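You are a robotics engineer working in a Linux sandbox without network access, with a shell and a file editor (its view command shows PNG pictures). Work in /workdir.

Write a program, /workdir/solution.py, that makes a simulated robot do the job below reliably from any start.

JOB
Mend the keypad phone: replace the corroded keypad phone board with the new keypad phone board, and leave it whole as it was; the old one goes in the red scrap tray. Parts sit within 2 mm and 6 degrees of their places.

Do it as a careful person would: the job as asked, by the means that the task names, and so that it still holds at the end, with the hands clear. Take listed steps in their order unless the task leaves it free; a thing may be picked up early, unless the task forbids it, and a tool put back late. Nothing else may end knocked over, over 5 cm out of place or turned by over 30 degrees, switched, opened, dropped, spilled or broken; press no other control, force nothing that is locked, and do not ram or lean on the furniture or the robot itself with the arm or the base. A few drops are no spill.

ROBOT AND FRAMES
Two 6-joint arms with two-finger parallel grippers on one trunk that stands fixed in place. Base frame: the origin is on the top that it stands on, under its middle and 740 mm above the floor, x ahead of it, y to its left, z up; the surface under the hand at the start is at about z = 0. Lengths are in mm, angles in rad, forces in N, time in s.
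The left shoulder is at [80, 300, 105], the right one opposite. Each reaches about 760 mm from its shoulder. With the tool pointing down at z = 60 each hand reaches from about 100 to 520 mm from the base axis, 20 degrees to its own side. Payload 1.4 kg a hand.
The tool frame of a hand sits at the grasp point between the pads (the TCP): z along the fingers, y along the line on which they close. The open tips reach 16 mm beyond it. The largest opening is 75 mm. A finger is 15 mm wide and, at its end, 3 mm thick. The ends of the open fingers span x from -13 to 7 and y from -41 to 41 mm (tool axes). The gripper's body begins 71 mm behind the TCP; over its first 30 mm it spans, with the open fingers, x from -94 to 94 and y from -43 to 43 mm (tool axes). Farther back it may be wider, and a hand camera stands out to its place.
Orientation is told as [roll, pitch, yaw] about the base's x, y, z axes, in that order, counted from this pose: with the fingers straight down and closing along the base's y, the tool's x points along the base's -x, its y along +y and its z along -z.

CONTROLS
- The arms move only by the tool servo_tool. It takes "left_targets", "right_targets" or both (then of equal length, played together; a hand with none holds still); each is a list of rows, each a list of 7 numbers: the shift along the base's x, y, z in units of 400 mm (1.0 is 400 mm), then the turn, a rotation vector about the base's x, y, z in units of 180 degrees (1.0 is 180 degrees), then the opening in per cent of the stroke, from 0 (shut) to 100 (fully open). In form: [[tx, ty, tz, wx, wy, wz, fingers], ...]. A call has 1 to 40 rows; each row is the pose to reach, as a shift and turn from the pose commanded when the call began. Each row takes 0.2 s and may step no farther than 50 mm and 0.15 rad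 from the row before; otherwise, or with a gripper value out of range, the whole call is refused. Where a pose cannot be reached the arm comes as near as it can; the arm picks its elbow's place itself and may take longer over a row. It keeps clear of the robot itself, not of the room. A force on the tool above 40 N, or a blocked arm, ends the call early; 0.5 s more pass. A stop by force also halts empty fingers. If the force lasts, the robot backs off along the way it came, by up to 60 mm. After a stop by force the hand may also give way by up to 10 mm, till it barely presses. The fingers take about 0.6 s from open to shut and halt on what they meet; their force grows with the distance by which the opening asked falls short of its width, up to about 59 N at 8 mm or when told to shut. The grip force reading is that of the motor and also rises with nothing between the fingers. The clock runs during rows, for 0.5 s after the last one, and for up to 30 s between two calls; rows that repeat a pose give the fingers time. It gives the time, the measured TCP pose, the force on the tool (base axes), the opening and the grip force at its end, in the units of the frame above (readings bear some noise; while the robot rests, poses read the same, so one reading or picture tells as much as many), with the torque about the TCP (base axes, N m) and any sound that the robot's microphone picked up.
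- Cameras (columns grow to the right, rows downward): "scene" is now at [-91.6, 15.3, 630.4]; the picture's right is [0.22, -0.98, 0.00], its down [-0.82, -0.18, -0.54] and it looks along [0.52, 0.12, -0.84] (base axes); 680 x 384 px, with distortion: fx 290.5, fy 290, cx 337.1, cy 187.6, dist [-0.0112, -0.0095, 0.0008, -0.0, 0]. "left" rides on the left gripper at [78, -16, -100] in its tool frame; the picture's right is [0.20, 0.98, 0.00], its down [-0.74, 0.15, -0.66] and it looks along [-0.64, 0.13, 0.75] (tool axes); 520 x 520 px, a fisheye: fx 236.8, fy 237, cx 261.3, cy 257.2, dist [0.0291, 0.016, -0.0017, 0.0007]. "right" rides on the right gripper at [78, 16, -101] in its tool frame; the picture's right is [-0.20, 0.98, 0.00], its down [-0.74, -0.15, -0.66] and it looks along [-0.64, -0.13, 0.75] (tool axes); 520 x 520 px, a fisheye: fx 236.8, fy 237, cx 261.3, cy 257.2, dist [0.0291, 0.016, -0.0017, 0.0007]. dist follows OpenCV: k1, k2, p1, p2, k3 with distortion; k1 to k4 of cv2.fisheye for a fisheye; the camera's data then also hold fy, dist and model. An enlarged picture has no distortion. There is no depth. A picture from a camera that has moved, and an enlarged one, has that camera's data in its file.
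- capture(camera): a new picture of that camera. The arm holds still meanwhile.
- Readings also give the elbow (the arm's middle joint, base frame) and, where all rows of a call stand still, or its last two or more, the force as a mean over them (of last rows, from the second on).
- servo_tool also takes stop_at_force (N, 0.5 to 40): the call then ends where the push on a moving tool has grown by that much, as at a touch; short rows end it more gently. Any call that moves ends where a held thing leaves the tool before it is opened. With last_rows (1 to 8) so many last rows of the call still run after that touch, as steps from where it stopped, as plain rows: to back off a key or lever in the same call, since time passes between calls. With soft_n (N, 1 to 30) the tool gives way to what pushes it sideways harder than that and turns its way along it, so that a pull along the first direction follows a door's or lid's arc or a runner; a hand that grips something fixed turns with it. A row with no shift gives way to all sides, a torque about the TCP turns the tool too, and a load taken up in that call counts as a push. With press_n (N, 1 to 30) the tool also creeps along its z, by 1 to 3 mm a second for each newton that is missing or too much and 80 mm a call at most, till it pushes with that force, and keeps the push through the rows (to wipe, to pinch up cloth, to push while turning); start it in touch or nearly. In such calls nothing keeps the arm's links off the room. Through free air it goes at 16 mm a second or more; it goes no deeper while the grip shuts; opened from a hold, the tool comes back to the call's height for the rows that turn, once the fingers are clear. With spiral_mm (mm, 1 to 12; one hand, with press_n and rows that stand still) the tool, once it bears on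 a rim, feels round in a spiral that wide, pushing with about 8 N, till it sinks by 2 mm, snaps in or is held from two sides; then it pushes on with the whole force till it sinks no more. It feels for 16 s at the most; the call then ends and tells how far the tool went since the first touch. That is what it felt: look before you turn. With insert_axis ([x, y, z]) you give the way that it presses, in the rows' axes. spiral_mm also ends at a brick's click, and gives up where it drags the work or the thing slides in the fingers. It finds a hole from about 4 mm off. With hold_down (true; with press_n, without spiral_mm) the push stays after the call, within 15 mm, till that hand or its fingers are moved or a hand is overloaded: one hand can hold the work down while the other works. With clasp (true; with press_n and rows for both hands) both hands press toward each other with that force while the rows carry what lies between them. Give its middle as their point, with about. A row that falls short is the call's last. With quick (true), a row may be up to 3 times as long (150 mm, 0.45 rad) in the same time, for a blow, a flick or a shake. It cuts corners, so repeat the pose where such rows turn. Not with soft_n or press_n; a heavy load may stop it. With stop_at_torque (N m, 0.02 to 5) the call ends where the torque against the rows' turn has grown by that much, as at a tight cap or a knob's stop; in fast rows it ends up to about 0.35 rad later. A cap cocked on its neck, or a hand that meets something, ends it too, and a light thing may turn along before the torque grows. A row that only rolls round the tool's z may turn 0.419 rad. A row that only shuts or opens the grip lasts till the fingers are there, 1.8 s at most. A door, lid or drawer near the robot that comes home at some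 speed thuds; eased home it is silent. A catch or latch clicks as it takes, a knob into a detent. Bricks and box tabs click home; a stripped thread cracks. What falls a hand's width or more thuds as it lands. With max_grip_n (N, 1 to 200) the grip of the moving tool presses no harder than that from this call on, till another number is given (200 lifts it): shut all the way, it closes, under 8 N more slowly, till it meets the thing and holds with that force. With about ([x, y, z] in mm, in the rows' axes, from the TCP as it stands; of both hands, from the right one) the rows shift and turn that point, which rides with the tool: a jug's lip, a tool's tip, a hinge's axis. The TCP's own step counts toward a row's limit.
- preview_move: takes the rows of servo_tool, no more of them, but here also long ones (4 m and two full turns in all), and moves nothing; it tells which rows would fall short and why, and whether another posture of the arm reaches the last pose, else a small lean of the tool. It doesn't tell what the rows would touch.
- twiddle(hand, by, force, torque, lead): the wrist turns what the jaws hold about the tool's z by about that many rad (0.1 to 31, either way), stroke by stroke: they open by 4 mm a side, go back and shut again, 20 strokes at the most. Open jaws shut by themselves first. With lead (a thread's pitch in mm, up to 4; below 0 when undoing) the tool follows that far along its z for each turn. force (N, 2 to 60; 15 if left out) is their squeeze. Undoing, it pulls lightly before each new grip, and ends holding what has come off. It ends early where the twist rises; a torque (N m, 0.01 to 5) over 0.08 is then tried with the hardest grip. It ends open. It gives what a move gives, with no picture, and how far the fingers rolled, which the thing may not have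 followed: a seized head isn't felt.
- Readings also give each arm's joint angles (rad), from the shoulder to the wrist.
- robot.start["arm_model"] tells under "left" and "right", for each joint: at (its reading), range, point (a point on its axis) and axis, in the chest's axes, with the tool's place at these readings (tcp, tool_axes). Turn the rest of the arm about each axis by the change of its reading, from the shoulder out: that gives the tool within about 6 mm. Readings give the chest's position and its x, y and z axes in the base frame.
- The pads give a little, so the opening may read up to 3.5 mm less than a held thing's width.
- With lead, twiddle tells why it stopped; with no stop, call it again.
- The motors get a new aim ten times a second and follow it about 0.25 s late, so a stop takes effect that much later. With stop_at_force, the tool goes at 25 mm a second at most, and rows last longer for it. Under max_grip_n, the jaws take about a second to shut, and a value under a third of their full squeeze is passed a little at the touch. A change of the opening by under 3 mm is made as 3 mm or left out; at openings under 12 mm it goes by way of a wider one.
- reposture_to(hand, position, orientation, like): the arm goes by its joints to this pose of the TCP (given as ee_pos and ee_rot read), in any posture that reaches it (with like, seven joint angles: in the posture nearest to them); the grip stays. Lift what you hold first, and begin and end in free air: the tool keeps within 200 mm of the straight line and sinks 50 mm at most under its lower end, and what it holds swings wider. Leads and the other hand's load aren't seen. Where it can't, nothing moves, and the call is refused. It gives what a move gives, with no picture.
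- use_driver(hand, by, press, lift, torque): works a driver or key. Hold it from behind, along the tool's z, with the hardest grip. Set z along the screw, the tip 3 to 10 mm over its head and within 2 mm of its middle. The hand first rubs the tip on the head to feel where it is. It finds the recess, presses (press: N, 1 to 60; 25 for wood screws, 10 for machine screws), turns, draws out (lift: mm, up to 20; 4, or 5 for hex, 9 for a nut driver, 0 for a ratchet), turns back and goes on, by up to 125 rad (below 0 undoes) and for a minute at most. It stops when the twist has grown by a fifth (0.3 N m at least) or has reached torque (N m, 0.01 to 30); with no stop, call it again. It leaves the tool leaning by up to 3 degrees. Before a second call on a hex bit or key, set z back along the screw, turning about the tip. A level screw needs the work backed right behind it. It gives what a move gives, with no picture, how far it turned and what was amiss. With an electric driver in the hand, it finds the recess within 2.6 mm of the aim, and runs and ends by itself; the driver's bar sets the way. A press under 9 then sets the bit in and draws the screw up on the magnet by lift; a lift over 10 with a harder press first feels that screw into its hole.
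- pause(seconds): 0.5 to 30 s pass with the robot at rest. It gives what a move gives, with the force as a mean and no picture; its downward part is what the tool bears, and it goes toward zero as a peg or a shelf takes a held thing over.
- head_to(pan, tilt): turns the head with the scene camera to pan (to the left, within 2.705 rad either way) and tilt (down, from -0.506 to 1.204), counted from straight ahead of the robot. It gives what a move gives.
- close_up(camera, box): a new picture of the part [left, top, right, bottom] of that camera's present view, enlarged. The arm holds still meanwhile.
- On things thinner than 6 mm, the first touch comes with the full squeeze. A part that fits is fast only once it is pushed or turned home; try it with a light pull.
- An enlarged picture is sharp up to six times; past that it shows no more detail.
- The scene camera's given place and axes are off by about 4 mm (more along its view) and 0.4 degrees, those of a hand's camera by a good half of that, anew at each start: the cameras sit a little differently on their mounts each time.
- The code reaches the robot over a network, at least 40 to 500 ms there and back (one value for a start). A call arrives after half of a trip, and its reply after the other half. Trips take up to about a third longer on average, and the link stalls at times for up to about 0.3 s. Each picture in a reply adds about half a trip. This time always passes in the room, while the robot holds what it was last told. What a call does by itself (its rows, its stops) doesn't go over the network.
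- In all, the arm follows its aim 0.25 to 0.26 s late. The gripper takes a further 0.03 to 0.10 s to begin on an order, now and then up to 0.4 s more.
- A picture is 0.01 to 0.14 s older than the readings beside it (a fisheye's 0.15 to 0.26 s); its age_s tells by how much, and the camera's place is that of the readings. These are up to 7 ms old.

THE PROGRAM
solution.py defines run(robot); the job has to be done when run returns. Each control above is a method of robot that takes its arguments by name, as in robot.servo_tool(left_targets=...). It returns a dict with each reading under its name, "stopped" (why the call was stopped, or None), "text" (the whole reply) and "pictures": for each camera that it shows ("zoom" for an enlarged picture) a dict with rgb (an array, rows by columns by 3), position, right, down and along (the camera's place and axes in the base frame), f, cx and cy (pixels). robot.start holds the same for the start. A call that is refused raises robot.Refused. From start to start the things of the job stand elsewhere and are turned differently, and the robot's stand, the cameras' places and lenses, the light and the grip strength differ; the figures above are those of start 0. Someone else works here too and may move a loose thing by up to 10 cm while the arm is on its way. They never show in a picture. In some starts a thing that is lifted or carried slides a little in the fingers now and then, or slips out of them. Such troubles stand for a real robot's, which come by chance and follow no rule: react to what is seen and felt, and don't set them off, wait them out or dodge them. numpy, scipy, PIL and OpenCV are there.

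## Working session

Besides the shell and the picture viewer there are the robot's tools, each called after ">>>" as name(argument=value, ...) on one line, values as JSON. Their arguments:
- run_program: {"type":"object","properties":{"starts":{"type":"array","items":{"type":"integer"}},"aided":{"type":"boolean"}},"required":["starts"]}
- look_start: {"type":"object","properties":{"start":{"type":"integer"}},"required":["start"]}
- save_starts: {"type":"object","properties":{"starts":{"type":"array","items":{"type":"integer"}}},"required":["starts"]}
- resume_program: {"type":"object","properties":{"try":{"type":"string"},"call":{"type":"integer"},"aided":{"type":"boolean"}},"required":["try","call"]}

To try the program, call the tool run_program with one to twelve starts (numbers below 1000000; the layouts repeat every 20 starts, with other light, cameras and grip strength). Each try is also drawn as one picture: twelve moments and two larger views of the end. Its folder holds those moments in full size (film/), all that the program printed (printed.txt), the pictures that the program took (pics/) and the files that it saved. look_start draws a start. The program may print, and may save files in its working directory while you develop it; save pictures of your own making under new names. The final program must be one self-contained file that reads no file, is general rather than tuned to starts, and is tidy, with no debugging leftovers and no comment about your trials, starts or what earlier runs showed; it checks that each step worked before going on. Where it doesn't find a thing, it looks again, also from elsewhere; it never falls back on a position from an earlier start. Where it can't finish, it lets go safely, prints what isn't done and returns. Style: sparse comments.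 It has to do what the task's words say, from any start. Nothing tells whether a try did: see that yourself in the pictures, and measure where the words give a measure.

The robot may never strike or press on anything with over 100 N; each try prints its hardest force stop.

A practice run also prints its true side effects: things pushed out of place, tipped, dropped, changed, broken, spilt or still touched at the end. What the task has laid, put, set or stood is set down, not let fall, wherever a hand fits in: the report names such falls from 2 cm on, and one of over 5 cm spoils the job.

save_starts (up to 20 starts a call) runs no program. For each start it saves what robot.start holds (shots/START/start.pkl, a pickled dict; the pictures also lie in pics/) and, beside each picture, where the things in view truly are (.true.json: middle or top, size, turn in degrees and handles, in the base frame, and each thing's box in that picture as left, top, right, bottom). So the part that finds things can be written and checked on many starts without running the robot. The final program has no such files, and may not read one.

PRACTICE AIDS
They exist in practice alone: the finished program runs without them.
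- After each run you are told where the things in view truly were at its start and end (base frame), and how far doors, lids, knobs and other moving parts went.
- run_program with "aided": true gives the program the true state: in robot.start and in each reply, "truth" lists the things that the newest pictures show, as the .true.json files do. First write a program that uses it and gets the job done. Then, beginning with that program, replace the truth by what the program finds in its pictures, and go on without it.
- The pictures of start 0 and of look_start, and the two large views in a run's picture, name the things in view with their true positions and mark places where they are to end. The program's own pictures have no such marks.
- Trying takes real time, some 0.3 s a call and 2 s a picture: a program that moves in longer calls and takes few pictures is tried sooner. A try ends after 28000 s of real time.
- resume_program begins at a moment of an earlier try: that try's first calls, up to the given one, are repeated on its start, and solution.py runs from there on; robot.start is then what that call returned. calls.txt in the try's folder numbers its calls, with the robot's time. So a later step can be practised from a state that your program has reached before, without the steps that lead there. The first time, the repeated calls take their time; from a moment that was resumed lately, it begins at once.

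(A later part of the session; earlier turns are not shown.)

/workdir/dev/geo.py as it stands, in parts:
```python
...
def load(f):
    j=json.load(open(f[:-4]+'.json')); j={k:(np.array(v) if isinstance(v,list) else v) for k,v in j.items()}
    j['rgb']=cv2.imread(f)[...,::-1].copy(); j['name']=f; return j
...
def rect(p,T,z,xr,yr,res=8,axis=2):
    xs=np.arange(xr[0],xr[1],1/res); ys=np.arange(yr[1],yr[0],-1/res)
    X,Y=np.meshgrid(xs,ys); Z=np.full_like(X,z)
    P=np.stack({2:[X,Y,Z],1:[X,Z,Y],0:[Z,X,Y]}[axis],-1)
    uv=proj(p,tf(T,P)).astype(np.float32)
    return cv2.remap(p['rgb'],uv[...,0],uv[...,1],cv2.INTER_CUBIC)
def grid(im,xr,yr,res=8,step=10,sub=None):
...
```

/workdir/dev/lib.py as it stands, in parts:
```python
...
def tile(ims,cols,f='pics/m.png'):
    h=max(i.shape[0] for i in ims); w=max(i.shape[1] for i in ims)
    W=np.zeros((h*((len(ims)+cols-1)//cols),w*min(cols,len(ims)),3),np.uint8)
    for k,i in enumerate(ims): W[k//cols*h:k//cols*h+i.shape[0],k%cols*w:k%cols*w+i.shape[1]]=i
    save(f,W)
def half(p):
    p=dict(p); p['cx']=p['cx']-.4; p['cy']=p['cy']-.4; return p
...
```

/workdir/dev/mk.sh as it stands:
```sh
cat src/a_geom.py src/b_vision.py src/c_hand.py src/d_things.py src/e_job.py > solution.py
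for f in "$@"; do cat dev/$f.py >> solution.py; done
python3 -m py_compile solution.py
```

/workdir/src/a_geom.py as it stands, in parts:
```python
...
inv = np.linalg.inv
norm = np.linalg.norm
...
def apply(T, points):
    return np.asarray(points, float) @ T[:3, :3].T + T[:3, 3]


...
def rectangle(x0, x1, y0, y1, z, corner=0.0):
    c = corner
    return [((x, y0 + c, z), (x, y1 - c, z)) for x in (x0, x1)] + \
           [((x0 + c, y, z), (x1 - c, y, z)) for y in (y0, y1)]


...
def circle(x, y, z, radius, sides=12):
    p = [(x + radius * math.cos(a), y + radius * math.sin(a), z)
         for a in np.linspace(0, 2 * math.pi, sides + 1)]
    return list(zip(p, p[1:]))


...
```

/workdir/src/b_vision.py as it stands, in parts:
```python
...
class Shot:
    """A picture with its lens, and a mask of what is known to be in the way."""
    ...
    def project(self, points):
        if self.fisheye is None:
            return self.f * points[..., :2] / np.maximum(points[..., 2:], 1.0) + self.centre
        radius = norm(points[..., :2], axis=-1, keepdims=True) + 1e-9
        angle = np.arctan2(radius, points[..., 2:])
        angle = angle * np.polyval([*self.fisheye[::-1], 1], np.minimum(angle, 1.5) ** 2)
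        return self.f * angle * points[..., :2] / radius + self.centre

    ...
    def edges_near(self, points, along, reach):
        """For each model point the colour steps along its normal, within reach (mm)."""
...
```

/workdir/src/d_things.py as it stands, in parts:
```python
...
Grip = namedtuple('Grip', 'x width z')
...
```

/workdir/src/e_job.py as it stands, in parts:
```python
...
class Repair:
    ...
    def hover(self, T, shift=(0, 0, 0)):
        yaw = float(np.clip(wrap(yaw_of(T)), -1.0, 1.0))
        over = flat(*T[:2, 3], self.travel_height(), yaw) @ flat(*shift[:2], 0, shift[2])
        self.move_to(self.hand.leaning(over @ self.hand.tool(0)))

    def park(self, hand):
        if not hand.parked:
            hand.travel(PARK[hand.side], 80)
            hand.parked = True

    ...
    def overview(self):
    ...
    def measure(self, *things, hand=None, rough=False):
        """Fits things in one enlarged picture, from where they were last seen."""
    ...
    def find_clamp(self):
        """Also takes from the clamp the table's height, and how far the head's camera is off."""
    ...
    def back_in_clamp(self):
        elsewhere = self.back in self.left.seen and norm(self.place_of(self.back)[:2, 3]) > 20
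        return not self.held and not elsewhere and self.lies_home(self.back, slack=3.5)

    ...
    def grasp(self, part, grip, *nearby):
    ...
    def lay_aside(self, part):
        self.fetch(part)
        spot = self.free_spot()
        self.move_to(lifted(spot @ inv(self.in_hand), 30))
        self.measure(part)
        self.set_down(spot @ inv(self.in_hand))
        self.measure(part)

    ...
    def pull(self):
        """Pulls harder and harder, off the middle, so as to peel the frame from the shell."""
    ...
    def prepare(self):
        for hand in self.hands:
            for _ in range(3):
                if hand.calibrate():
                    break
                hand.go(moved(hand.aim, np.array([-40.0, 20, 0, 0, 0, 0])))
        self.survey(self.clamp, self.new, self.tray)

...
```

View /workdir/pics/m.png

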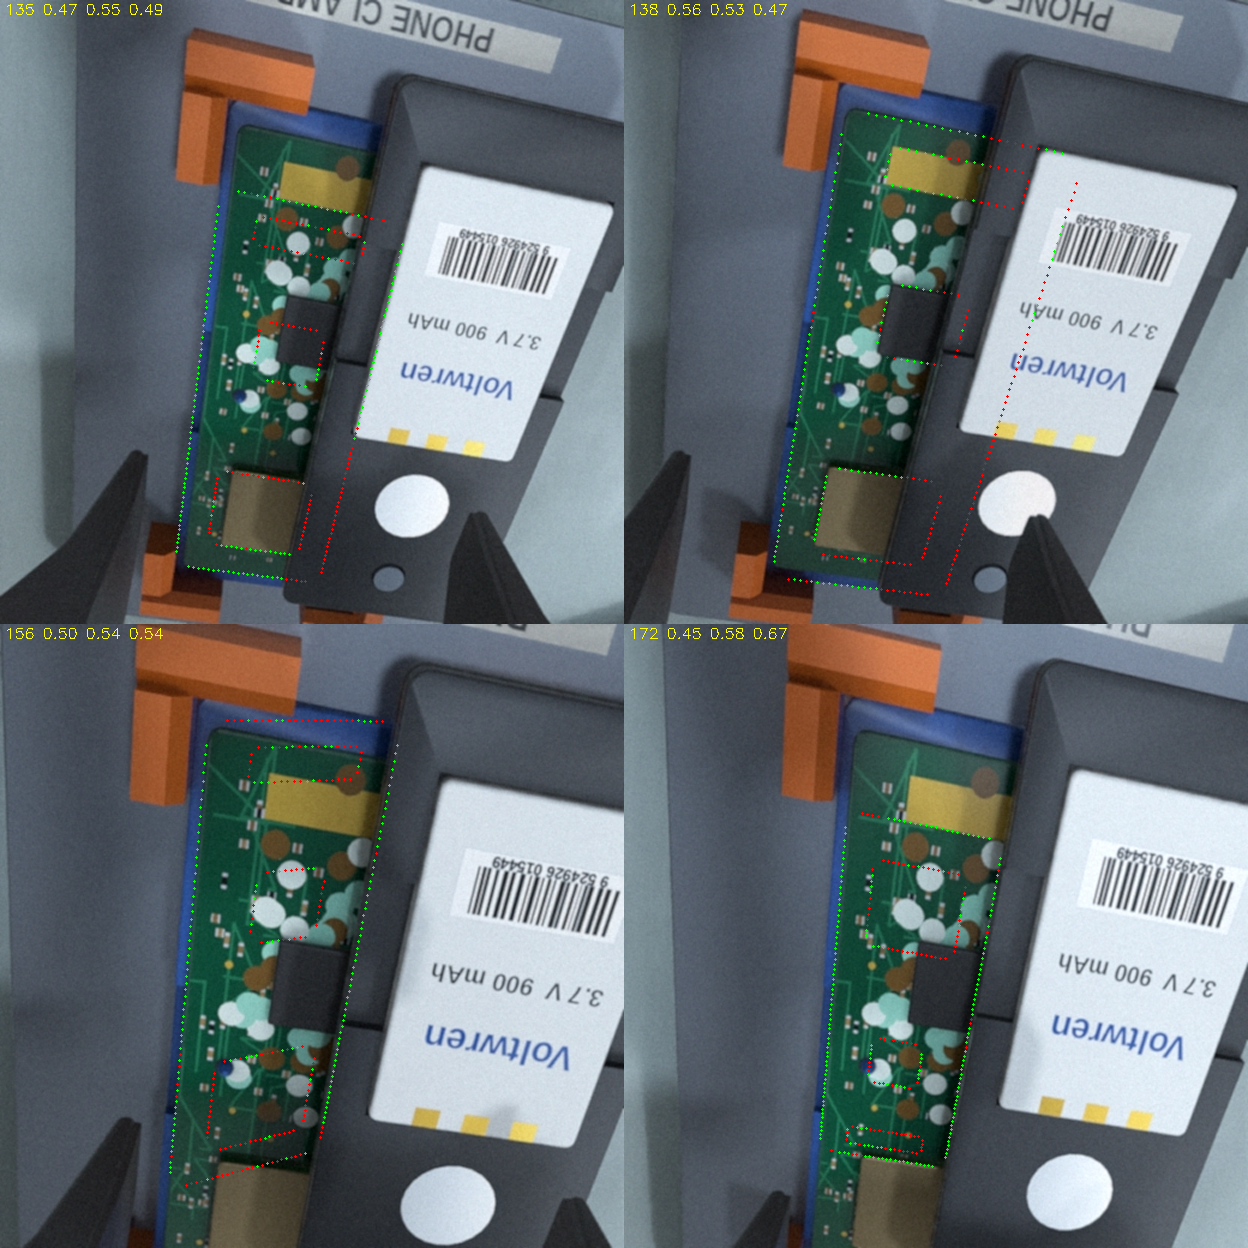

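```bash
cd /workdir; grep -n -i "frame\|batt" dev/models0.py dev/geo.py | head -20; cat dev/geo.py | head -60; grep -l -i "battery " runs/00*/printed.txt runs/01*/printed.txt 2>/dev/null | head; python3 - <<'E'
import json,glob
d=json.load(open(sorted(glob.glob('/workdir/shots/0/pics/*scene*.true.json'))[0]))
print(json.dumps(d)[:2500])
E
```

```text
import json, glob, math
import numpy as np, cv2
from scipy.spatial.transform import Rotation as Rot
from scipy.optimize import least_squares
from scipy.ndimage import map_coordinates
np.set_printoptions(precision=2, suppress=True, linewidth=180)
def rv(v): return Rot.from_rotvec(v).as_matrix()
def logr(R): return Rot.from_matrix(R).as_rotvec()
def load(f):
    j=json.load(open(f[:-4]+'.json')); j={k:(np.array(v) if isinstance(v,list) else v) for k,v in j.items()}
    j['rgb']=cv2.imread(f)[...,::-1].copy(); j['name']=f; return j
def camT(p):
    T=np.eye(4); M=np.c_[p['right'],p['down'],p['along']]; u,_,vt=np.linalg.svd(M); T[:3,:3]=u@vt; T[:3,3]=p['position']; return T
def poseT(x,y,z,yaw):
    T=np.eye(4); T[:3,:3]=rv([0,0,yaw]); T[:3,3]=x,y,z; return T
def se3(x):
    T=np.eye(4); T[:3,:3]=rv(x[3:6]); T[:3,3]=x[:3]; return T
def tf(T,P): return P@T[:3,:3].T+T[:3,3]
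def proj(p,Q):
    return np.stack([p['f']*Q[...,0]/Q[...,2]+p['cx'],p['f']*Q[...,1]/Q[...,2]+p['cy']],-1)
def back(p,T,uv,z=None,axis=2):
    # T: object->camera
    Ti=np.linalg.inv(T); uv=np.atleast_2d(np.array(uv,float))
    d=np.c_[(uv[:,0]-p['cx'])/p['f'],(uv[:,1]-p['cy'])/p['f'],np.ones(len(uv))]@Ti[:3,:3].T
    o=Ti[:3,3]; return o+d*((z-o[axis])/d[:,axis])[:,None]
def rect(p,T,z,xr,yr,res=8,axis=2):
    xs=np.arange(xr[0],xr[1],1/res); ys=np.arange(yr[1],yr[0],-1/res)
    X,Y=np.meshgrid(xs,ys); Z=np.full_like(X,z)
    P=np.stack({2:[X,Y,Z],1:[X,Z,Y],0:[Z,X,Y]}[axis],-1)
    uv=proj(p,tf(T,P)).astype(np.float32)
    return cv2.remap(p['rgb'],uv[...,0],uv[...,1],cv2.INTER_CUBIC)
def grid(im,xr,yr,res=8,step=10,sub=None):
    im=im.copy()
    for x in np.arange(math.ceil(xr[0]/step)*step,xr[1],step):
        u=int(round((x-xr[0])*res)); cv2.line(im,(u,0),(u,12),(255,255,0),1); cv2.line(im,(u,im.shape[0]-12),(u,im.shape[0]),(255,255,0),1); cv2.putText(im,f'{x:g}',(u+2,24),0,0.4,(255,255,0),1)
        for y in np.arange(math.ceil(yr[0]/step)*step,yr[1],step):
            v=int(round((yr[1]-y)*res)); cv2.circle(im,(u,v),1,(255,0,255),-1)
    for y in np.arange(math.ceil(yr[0]/step)*step,yr[1],step):
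        v=int(round((yr[1]-y)*res)); cv2.line(im,(0,v),(12,v),(255,255,0),1); cv2.putText(im,f'{y:g}',(14,v+4),0,0.4,(255,255,0),1)
    return im
def save(f,im): cv2.imwrite(f,np.ascontiguousarray(im[...,::-1]))
runs/003_start0/printed.txt
{"time_s": 0.0, "things": [{"name": "phone clamp", "centre": [302.0, 92.0, 18.0], "size": [100.0, 150.0, 27.0], "yaw": -109.0, "tilt": 0, "foot_top_z": [4.0, 31.0], "box": [309, 157, 371, 217]}, {"name": "new keypad phone board", "centre": [332.0, 281.0, 15.0], "size": [43.0, 100.0, 4.0], "yaw": -89.0, "tilt": 0, "foot_top_z": [13.0, 17.0], "box": [259, 147, 287, 179]}, {"name": "blue front shell", "centre": [302.0, 92.0, 22.0], "size": [47.0, 108.0, 7.0], "yaw": -109.0, "tilt": 0, "foot_top_z": [18.0, 25.0]}, {"name": "black middle frame", "centre": [302.0, 92.0, 26.0], "size": [47.0, 108.0, 7.0], "yaw": -109.0, "tilt": 0, "foot_top_z": [22.0, 30.0], "box": [321, 171, 359, 202]}, {"name": "blue battery cover", "centre": [302.0, 92.0, 31.0], "size": [47.0, 108.0, 4.0], "yaw": -109.0, "tilt": 0, "foot_top_z": [30.0, 33.0], "box": [321, 162, 359, 201]}, {"name": "red scrap tray inside", "top": [338.0, -159.0, 8.0], "size": [80.0, 130.0], "yaw": -89.0}, {"name": "red scrap tray", "centre": [338.0, -159.0, 14.0], "size": [90.0, 140.0, 20.0], "yaw": -89.0, "tilt": 0, "foot_top_z": [4.0, 24.0], "box": [421, 165, 461, 219]}, {"name": "water damage lesson board", "centre": [354.0, 111.0, 7.0], "size": [900.0, 330.0, 13.0], "yaw": -89.0, "tilt": 0, "foot_top_z": [0.0, 13.0], "box": [152, 108, 520, 262]}, {"name": "leaflet", "centre": [640.0, 186.0, 133.0], "size": [420.0, 193.0, 265.0], "yaw": -89.0, "tilt": 0, "foot_top_z": [0.0, 265.0], "box": [259, -9, 420, 127]}]}
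```

```bash
cd /workdir; grep -i "batt" runs/003_start0/printed.txt | cut -c1-400 | head -8; cat > dev/f1.py <<'E'
exec(open('dev/lib.py').read())
log=pickle.load(open('runs/040_start335/log.pkl','rb'))
print(sorted({(e['n'],e['size']) for e in log if e['n']>130}))
pics={e['n']:e['pic'] for e in log if e['n']>130}
tile([cv2.resize(p['rgb'],None,fx=.6,fy=.6) for p in pics.values()],4)
E
python3 dev/f1.py; ls runs/003_start0/pics | wc -l;  ls runs/00[4-9]*/pics | wc -l
```

```text
[{'name': 'phone clamp', 'centre': [302.0, 92.0, 18.0], 'size': [100.0, 150.0, 27.0], 'yaw': -109.0, 'tilt': 0, 'foot_top_z': [4.0, 31.0]}, {'name': 'new keypad phone board', 'centre': [332.0, 281.0, 15.0], 'size': [43.0, 100.0, 4.0], 'yaw': -89.0, 'tilt': 0, 'foot_top_z': [13.0, 17.0]}, {'name': 'blue front shell', 'centre': [302.0, 92.0, 22.0], 'size': [47.0, 108.0, 7.0], 'yaw': -109.0, 'tilt': 
[(132, 214), (135, 576), (138, 576), (156, 576), (172, 576), (175, 576), (178, 576), (181, 576)]
14
357
```

View /workdir/pics/m.png

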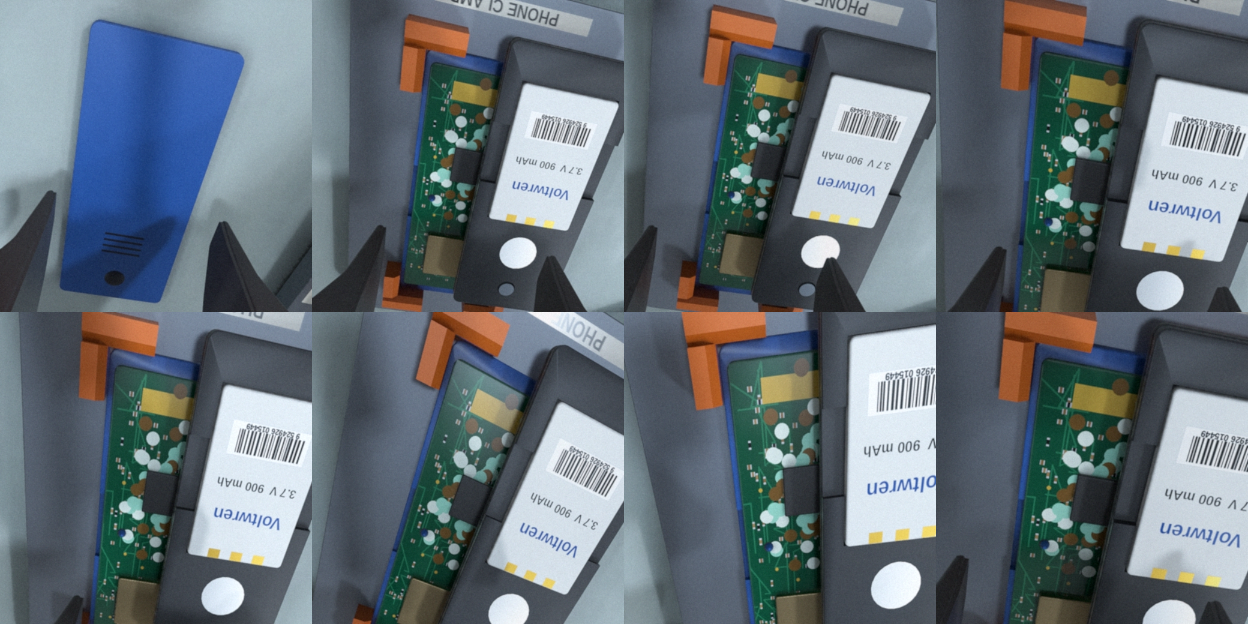

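```bash
cd /workdir; cat > dev/x9.py <<'E'

class X(Repair):
    def run(self):
        L=self.left; self.prepare(); self.find_clamp(); self.back_in_clamp()
        self.hover(L.seen[self.clamp]); self.measure(self.clamp,self.back)
        self.grasp(self.back,Grip(0,47,30.8),self.clamp)
        self.pulls=cycle([(0,(0,0,16))]); self.pull(); self.stack=29.6
        self.lay_aside(self.back)
        for sh in ((0,0,0),(25,30,.3),(25,-30,-.3),(-25,0,0),(0,35,-.3)):
            self.hover(L.seen[self.clamp],sh); self.robot.capture(camera='left'); self.measure(self.clamp)
        self.park(L); self.overview()
def _run(robot): X(robot).run()
E
sh dev/mk.sh hook x9
```

```text
(no output)
```

>>> run_program(starts=[335,400], aided=true)

```text
start 335: the program ran to its end; ended at 93 s after 67 calls; force stops 0; side effects: none; picture: runs/043_start335/film.png
truly, at the start (base frame, mm): phone clamp middle [363.0, 74.0, 18.0], turned -37.0 degrees; new keypad phone board middle [334.0, 214.0, 15.0], turned -91.0 degrees; blue front shell middle [363.0, 74.0, 22.0], turned -37.0 degrees; black middle frame middle [363.0, 74.0, 26.0], turned -37.0 degrees; blue battery cover middle [363.0, 74.0, 31.0], turned -37.0 degrees; red scrap tray inside top [326.0, -226.0, 8.0], turned -91.0 degrees; red scrap tray middle [326.0, -226.0, 14.0], turned -91.0 degrees; water damage lesson board middle [351.0, 44.0, 7.0], turned -91.0 degrees; leaflet middle [635.0, 50.0, 133.0], turned -90.0 degrees
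truly, at the end (base frame, mm): phone clamp middle [364.0, 74.0, 18.0], turned -40.0 degrees; new keypad phone board middle [334.0, 214.0, 15.0], turned -91.0 degrees; keypad phone battery middle [353.0, 60.0, 29.0], turned -40.0 degrees; blue front shell middle [364.0, 74.0, 22.0], turned -40.0 degrees; black middle frame middle [364.0, 74.0, 26.0], turned -40.0 degrees; blue battery cover middle [424.0, 295.0, 6.0], turned -89.0 degrees; red scrap tray inside top [326.0, -226.0, 8.0], turned -91.0 degrees; red scrap tray middle [326.0, -226.0, 14.0], turned -91.0 degrees; water damage lesson board middle [351.0, 44.0, 7.0], turned -91.0 degrees; leaflet middle [635.0, 50.0, 133.0], turned -90.0 degrees
14

start 400: the program ran to its end; ended at 59 s after 38 calls; force stops 0; side effects: none; picture: runs/043_start400/film.png
truly, at the start (base frame, mm): phone clamp middle [302.0, 92.0, 18.0], turned -109.0 degrees; new keypad phone board middle [332.0, 281.0, 15.0], turned -89.0 degrees; blue front shell middle [302.0, 92.0, 22.0], turned -109.0 degrees; black middle frame middle [302.0, 92.0, 26.0], turned -109.0 degrees; blue battery cover middle [302.0, 92.0, 31.0], turned -109.0 degrees; red scrap tray inside top [338.0, -159.0, 8.0], turned -89.0 degrees; red scrap tray middle [338.0, -159.0, 14.0], turned -89.0 degrees; water damage lesson board middle [354.0, 111.0, 7.0], turned -89.0 degrees; leaflet middle [640.0, 186.0, 133.0], turned -89.0 degrees
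truly, at the end (base frame, mm): phone clamp middle [303.0, 91.0, 18.0], turned -109.0 degrees; new keypad phone board middle [332.0, 281.0, 15.0], turned -89.0 degrees; blue front shell middle [303.0, 91.0, 22.0], turned -109.0 degrees; black middle frame middle [303.0, 91.0, 26.0], turned -109.0 degrees; blue battery cover middle [303.0, 91.0, 31.0], turned -109.0 degrees; red scrap tray inside top [338.0, -159.0, 8.0], turned -89.0 degrees; water damage lesson board middle [354.0, 111.0, 7.0], turned -89.0 degrees; red scrap tray middle [338.0, -159.0, 14.0], turned -89.0 degrees; leaflet middle [640.0, 186.0, 133.0], turned -89.0 degrees
STOP 38 stopped in row 2 (left hand): the held thing left the tool; the commanded pose is now the 
CRASH n.py", line 392, in go
    self.play(self.path(goal, pace) + [goal])
    ~~~~~~~~~^^^^^^^^^^^^^^^^^^^^^^^^^^^^^^^^
  File "solution.py", line 379, in play
    raise Stop(f'the {self.side} arm was cut short ({reply.get("stopped") or "out of reach"})')
<run_path>.Stop: the left arm was cut short (stopped in row 2 (left hand): the held thing left the tool; the commanded pose is now the measured one)
```

```bash
cd /workdir; cut -c1-220 runs/043_start335/trace.txt; grep -n "pull\|HEARD" runs/043_start400/trace.txt | cut -c1-200
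```

```text
[1 0s] calib left True 0.99/158 [  76.32  -16.89 -102.21]
[2 0s] calib right True 0.99/158 [ 73.58  13.39 -99.22]
[4 0s] survey [('phone clamp', array([368.,  78.]), 55), ('new board', array([340., 220.]), 0), ('scrap tray', array([ 328., -220.]), 0)] True
[4 0s] > find phone clamp
[5 6s]   travel l [368.  79.  84.] miss [-0.1 -1.4  0.4] [ 0.2 -0.3  0.1] calls 1
[6 6s]   glance left phone clamp True [362.  68.   6.] 50 [0.52, 0.57, 0.67, 0.88, 0.97, 0.76, 0.52, 0.38, 0.28]
[7 6s]   m l ['phone'] 0.92/626 tip [11.57  0.3  65.97] [ 1.8 -0.9  4. ]   f [-1.   1.5 -0.5] op 75.0
[7 6s]   lean left 0
[7 6s]   lean 0 floor 1.9
[8 6s]   m l ['phone', 'back '] 0.89/605 1.00/213 tip [11.54  0.36 65.94] [ 1.8 -1.   4. ]  rel [-0.12 -0.02  0.47  0.23  0.16  0.02]  f [-1.   1.5 -0.5] op 75.0
[9 11s]   travel l [362.  69.  85.] miss [-0.7 -1.3  0.9] [ 0.2 -0.  -0.3] calls 1
[10 11s]   m l ['phone', 'back '] 0.88/585 0.98/210 tip [ 0.23 -1.13 67.38] [ 0.9 -1.2  0.4]  rel [-0.13 -0.01  0.1  -0.13 -0.13 -0.03]  f [-1.3  0.6  0.1] op 75.0
[10 11s] > grasp back of the phone  phone clamp
[12 16s]   m l ['back ', 'phone'] 0.99/212 0.92/560 tip [-0.96 -0.33 46.89] [-0.2  0.1 -0.1]  rel [ 0.02 -0.11 -0.1  -0.64  0.28  0.  ]  f [-1.9 -0.1 -0.5] op 56.0
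[14 21s]   m l ['back ', 'phone'] 0.98/209 0.92/521 tip [ 0.46 -0.28 37.13] [ 0.  -0.1  0.2]  rel [ 0.01 -0.09 -0.09 -0.55  0.19  0.  ]  f [0.7 0.7 1. ] op 56.0
[16 25s]   m l ['back ', 'phone'] 1.00/213 0.93/523 tip [-0.58 -0.36 30.74] [ 0.3 -0.1  0. ]  rel [ 0.01 -0.07 -0.08 -0.24  0.14 -0.03]  f [ 0.8 -0.2 -0.1] op 56.0
[17 29s] > pull
[18 30s]   pull 11.6 49.5 [-0.8  0.3 -6.2]
[19 31s]   pull 14.0 49.7 [ 2.2 -1.1 -5.3]
[20 32s]   pull 16.5 49.8 [ 0.4  0.2 -5.7]
[21 33s]   pull 18.9 50.0 [ 1.6 -1.3 -7.1]
[22 34s]   pull 21.4 50.1 [ 1.  -1.  -8.1]
[23 36s]   pull 23.9 50.2 [-0.1  0.1 -9.9]
[24 37s]   pull 26.4 50.4 [ 0.5  0.7 -9.9]
[25 38s]   pull 28.8 50.6 [ -0.7   0.5 -11.1]
[26 39s]   pull 31.4 50.7 [  0.    0.1 -11.4]
[27 40s]   pull 33.8 50.9 [ -0.8   0.8 -14.1]
[28 41s]   pull 36.2 51.1 [ -1.7  -0.3 -13.4]
[29 42s]   pull 38.6 51.5 [  0.1   0.3 -14.7]
[30 43s]   pull 40.0 52.7 [  0.9   0.4 -13.6]
[31 45s]   pull 41.4 54.4 [ -3.2   2.1 -15.6]
[32 46s]   pull 42.1 56.5 [  0.3  -0.3 -14.5]
[33 47s]   pull 42.1 60.0 [ -0.3   0.3 -14.5]
[33 47s] > lay_aside back of the phone
[33 47s] > fetch back of the phone
[34 47s]   m l ['back '] 0.99/160 tip [-0.59 -0.1  30.71] [-0.1 -0.3 -0.1]   inhand [0.54 0.12 0.08 0.12 0.31 0.06] f [ -0.3   0.3 -14.5] op 46.0
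[36 47s] spot [423.58 293.85 -16.27] -0.02324707674076825
[37 52s] HEARD pop
[37 52s]   travel l [424. 293.  63.] miss [-1.4  2.3 -2.6] [ 0.1  0.5 -0.1] calls 1
[38 52s]   m l ['back '] 0.94/152 tip [ 0.02 -0.03 30.55] [0.4 0.1 0.1]   inhand [-0.01 -0.03  0.25 -0.42 -0.06 -0.09] f [ 0.9 -0.1  1. ] op 46.0
[38 52s] > set_down 
[40 57s]   raise (-4,) [-0.82  0.43 -0.65] [ 0.2 -0.4  1. ]
[41 58s]   raise (-4,) [-2.02  0.13 -3.15] [0.6 1.2 0.1]
[42 60s]   raise (-4,) [-1.12  0.23 -2.25] [-0.3  0.   0.9]
[43 61s]   raise (-4,) [-1.02  0.43 -2.35] [0.4 0.  0.2]
[44 62s]   raise (-4,) [-1.02  0.23 -2.45] [ 0.3 -0.1  0.4]
[45 64s]   raise (-4,) [-0.82  0.23 -2.55] [ 0.4 -0.3  0.2]
[46 65s]   raise (-4,) [-1.02  0.03 -5.25] [ 0.2 -0.3  3.3]
[46 65s] > release 9
[49 69s]   m l ['back '] 0.95/204 tip [-2.21 -0.19 49.62] [0.2 1.6 0. ]   f [ 0.4  1.1 -0.3] op 56.0
[50 74s]   travel l [361.  67.  88.] miss [ 0.   1.3 -0.9] [0.3 0.2 0.1] calls 1
[52 74s]   m l ['phone'] 0.88/562 tip [-2.42 -0.56 70.59] [ 0.6 -1.3  2.1]   f [ 0.3 -0.1  0.3] op 56.0
[53 77s]   travel l [356. 106.  86.] miss [0.8 0.5 1. ] [-0.  -0.3  0.2] calls 1
[55 77s]   m l ['phone'] 0.96/620 tip [21.77 27.52 68.87] [ 2.  -1.3 16.7]   f [ 0.7 -1.2 -0.1] op 56.0
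[56 80s]   travel l [402.  68.  87.] miss [-0.6 -0.5  0.7] [ 0.3  0.5 -0.7] calls 1
[58 80s]   m l ['phone'] 0.85/551 tip [ 23.7  -31.5   69.34] [  0.6  -1.2 -16. ]   f [-1.   0.7 -0.5] op 56.0
[59 84s]   travel l [347.  51.  85.] miss [-0.1 -0.4  2.6] [-0.3 -0.5  0. ] calls 1
[61 84s]   m l ['phone'] 0.91/548 tip [-23.97   0.03  66.79] [ 2.  -1.3 -0.2]   f [ 2.3 -0.7  0.6] op 56.0
[62 87s]   travel l [336.  88.  86.] miss [0.4 1.4 1.5] [-0.2 -0.1 -0.2] calls 1
[64 87s]   m l ['phone'] 0.88/576 tip [-4.73 32.77 68.2 ] [  1.6  -1.3 -17.1]   f [ 1.3 -1.  -0.6] op 56.0
[65 92s]   travel l [339. 400. 109.] miss [1.  0.2 0.6] [-0.1  0.1 -0.2] calls 1
17:[21 40s] > pull
18:[22 41s]   pull 9.0 48.0 [-4.   1.  -5.2]
19:[23 42s]   pull 10.7 48.1 [-0.6  0.4 -6.8]
20:[24 44s]   pull 12.4 48.2 [-0.7  1.2 -8.8]
21:[25 45s]   pull 14.3 48.2 [ 0.3 -1.6 -5.5]
22:[26 46s]   pull 16.0 48.3 [-0.5 -0.2 -7.9]
23:[27 47s]   pull 17.6 48.5 [ 0.1 -0.4 -8.2]
24:[28 48s]   pull 19.2 48.7 [ 2.7 -2.6 -8.9]
25:[29 49s]   pull 21.0 48.7 [  0.5  -0.7 -10.4]
26:[30 50s]   pull 22.9 48.7 [ -1.6   1.2 -11.1]
27:[31 51s]   pull 24.4 48.9 [  0.3  -1.  -11.4]
28:[32 52s]   pull 26.2 49.0 [ -0.1  -0.4 -11.3]
29:[33 53s]   pull 27.8 49.2 [  0.   -0.1 -11.4]
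30:[34 54s]   pull 29.4 49.4 [ -1.4  -0.2 -13.4]
31:[35 55s]   pull 28.6 52.0 [  2.3  -1.5 -12.6]
32:[36 56s]   pull 29.8 52.8 [  0.4  -1.  -14.4]
33:[37 57s]   pull 29.0 55.3 [  0.3   0.5 -15. ]
35:[38 59s] ! pull the left arm was cut short (stopped in row 2 (left hand): the held thing left the tool; the commanded pose is now the measured one)
36:[38 59s] ! pull the left arm was cut short (stopped in row 2 (left hand): the held thing left the tool; the commanded pose is now the measured one)
45:    self.pulls=cycle([(0,(0,0,16))]); self.pull(); self.stack=29.6
53:  File "solution.py", line 1033, in pull
```

```bash
cd /workdir; cat > dev/f1.py <<'E'
exec(open('dev/lib.py').read())
log=pickle.load(open('runs/043_start335/log.pkl','rb'))
es={}
for e in log:
    if e['n']>50 and (e['n'] not in es or e['share']>es[e['n']]['share']): es[e['n']]=e
es=list(es.values()); pickle.dump(es,open('dev/frame_views.pkl','wb'))
ims=[grid(rect(half(e['pic']),e['T'],29.6,(-62,62),(-30,30),res=6),(-62,62),(-30,30),res=6) for e in es]
tile(ims+[cv2.resize(es[1]['pic']['rgb'],None,fx=.69,fy=.69)],2)
for e in es: print(inv(e['T'])[:3,3])
E
python3 dev/f1.py
```

```text
[-80.69 -21.52 186.86]
[-48.42 -15.   184.41]
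[-56.89 -27.58 185.85]
[-103.07  -20.79  182.52]
[-85.81  36.34 184.38]
```

View /workdir/pics/m.png

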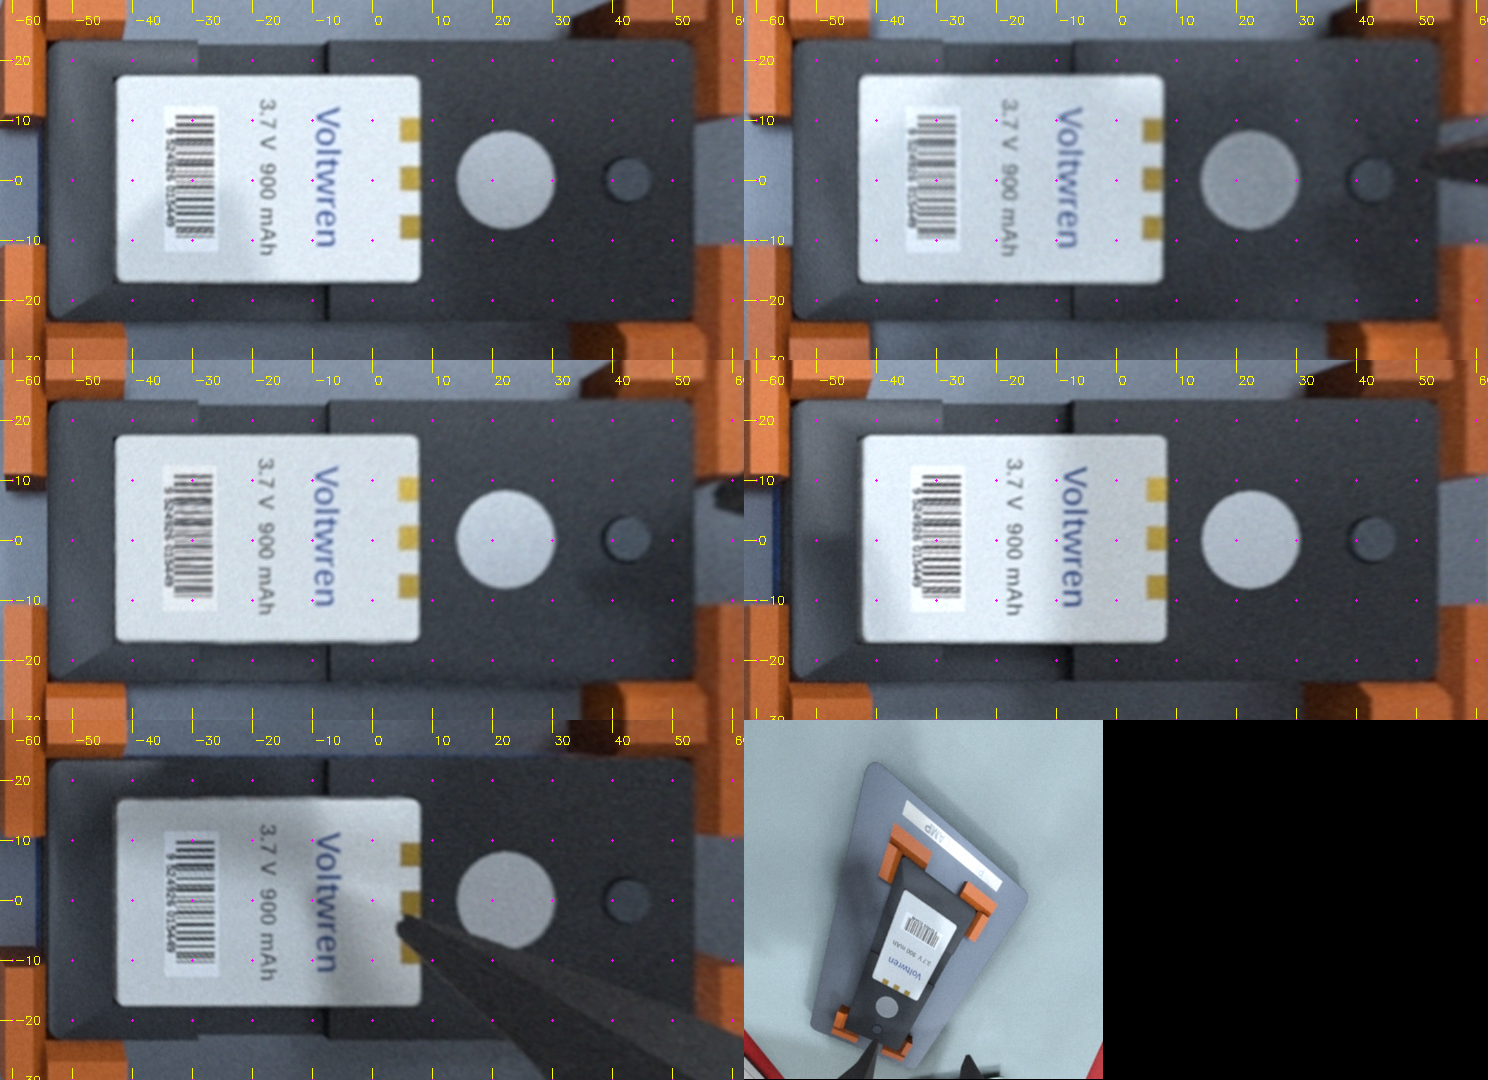

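```bash
cd /workdir; cat > dev/f2.py <<'E'
exec(open('dev/lib.py').read())
es=pickle.load(open('dev/frame_views.pkl','rb'))
def fit(make,x0,name):
    x=np.array(x0,float)
    for it in range(4):
        sh=lambda x:np.array([np.array(a)+(np.array(b)-a)*t for a,b in make(*x) for t in np.linspace(.1,.9,8)])
        al=np.array([(np.array(b)-a)/norm(np.array(b)-a) for a,b in make(*x) for t in range(8)])
        obs=[]
        for e in es:
            s=Shot(e['pic']); T=e['T']; uv,n,off,st=s.edges_near(apply(T,sh(x)),al@T[:3,:3].T,0.8)
            obs.append((s,T,uv+n*off[:,:1],n,st[:,0]>0.15))
        r=least_squares(lambda x:np.concatenate([(((s.project(apply(T,sh(x)))-uv)*n).sum(1))[ok] for s,T,uv,n,ok in obs]),x,loss='cauchy',f_scale=.4); x=r.x
    print(name,x,np.median(abs(r.fun)),len(r.fun))
fit(lambda x0,x1,y,z:rectangle(x0,x1,-y,y,z,2),[-43,7,17,31],'battery')
fit(lambda x,r,z:circle(x,0,z,r,16),[22,8.2,29.8],'disc')
fit(lambda x,r,z:circle(x,0,z,r,12),[42.5,3.7,29.8],'lens')
fit(lambda y,z:[((-5,s*y,z),(38,s*y,z)) for s in (-1,1)]+[((54,-9,z),(54,9,z))],[23.5,29.6],'top')
E
python3 dev/f2.py
```

```text
battery [-42.99   7.09  17.07  31.25] 0.13483471509646408 159
disc [22.    8.22 30.02] 0.11829059170135998 635
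lens [42.13  3.5  30.44] 0.1692036594124623 480
top [23.55 29.26] 0.14422949822593722 112
```

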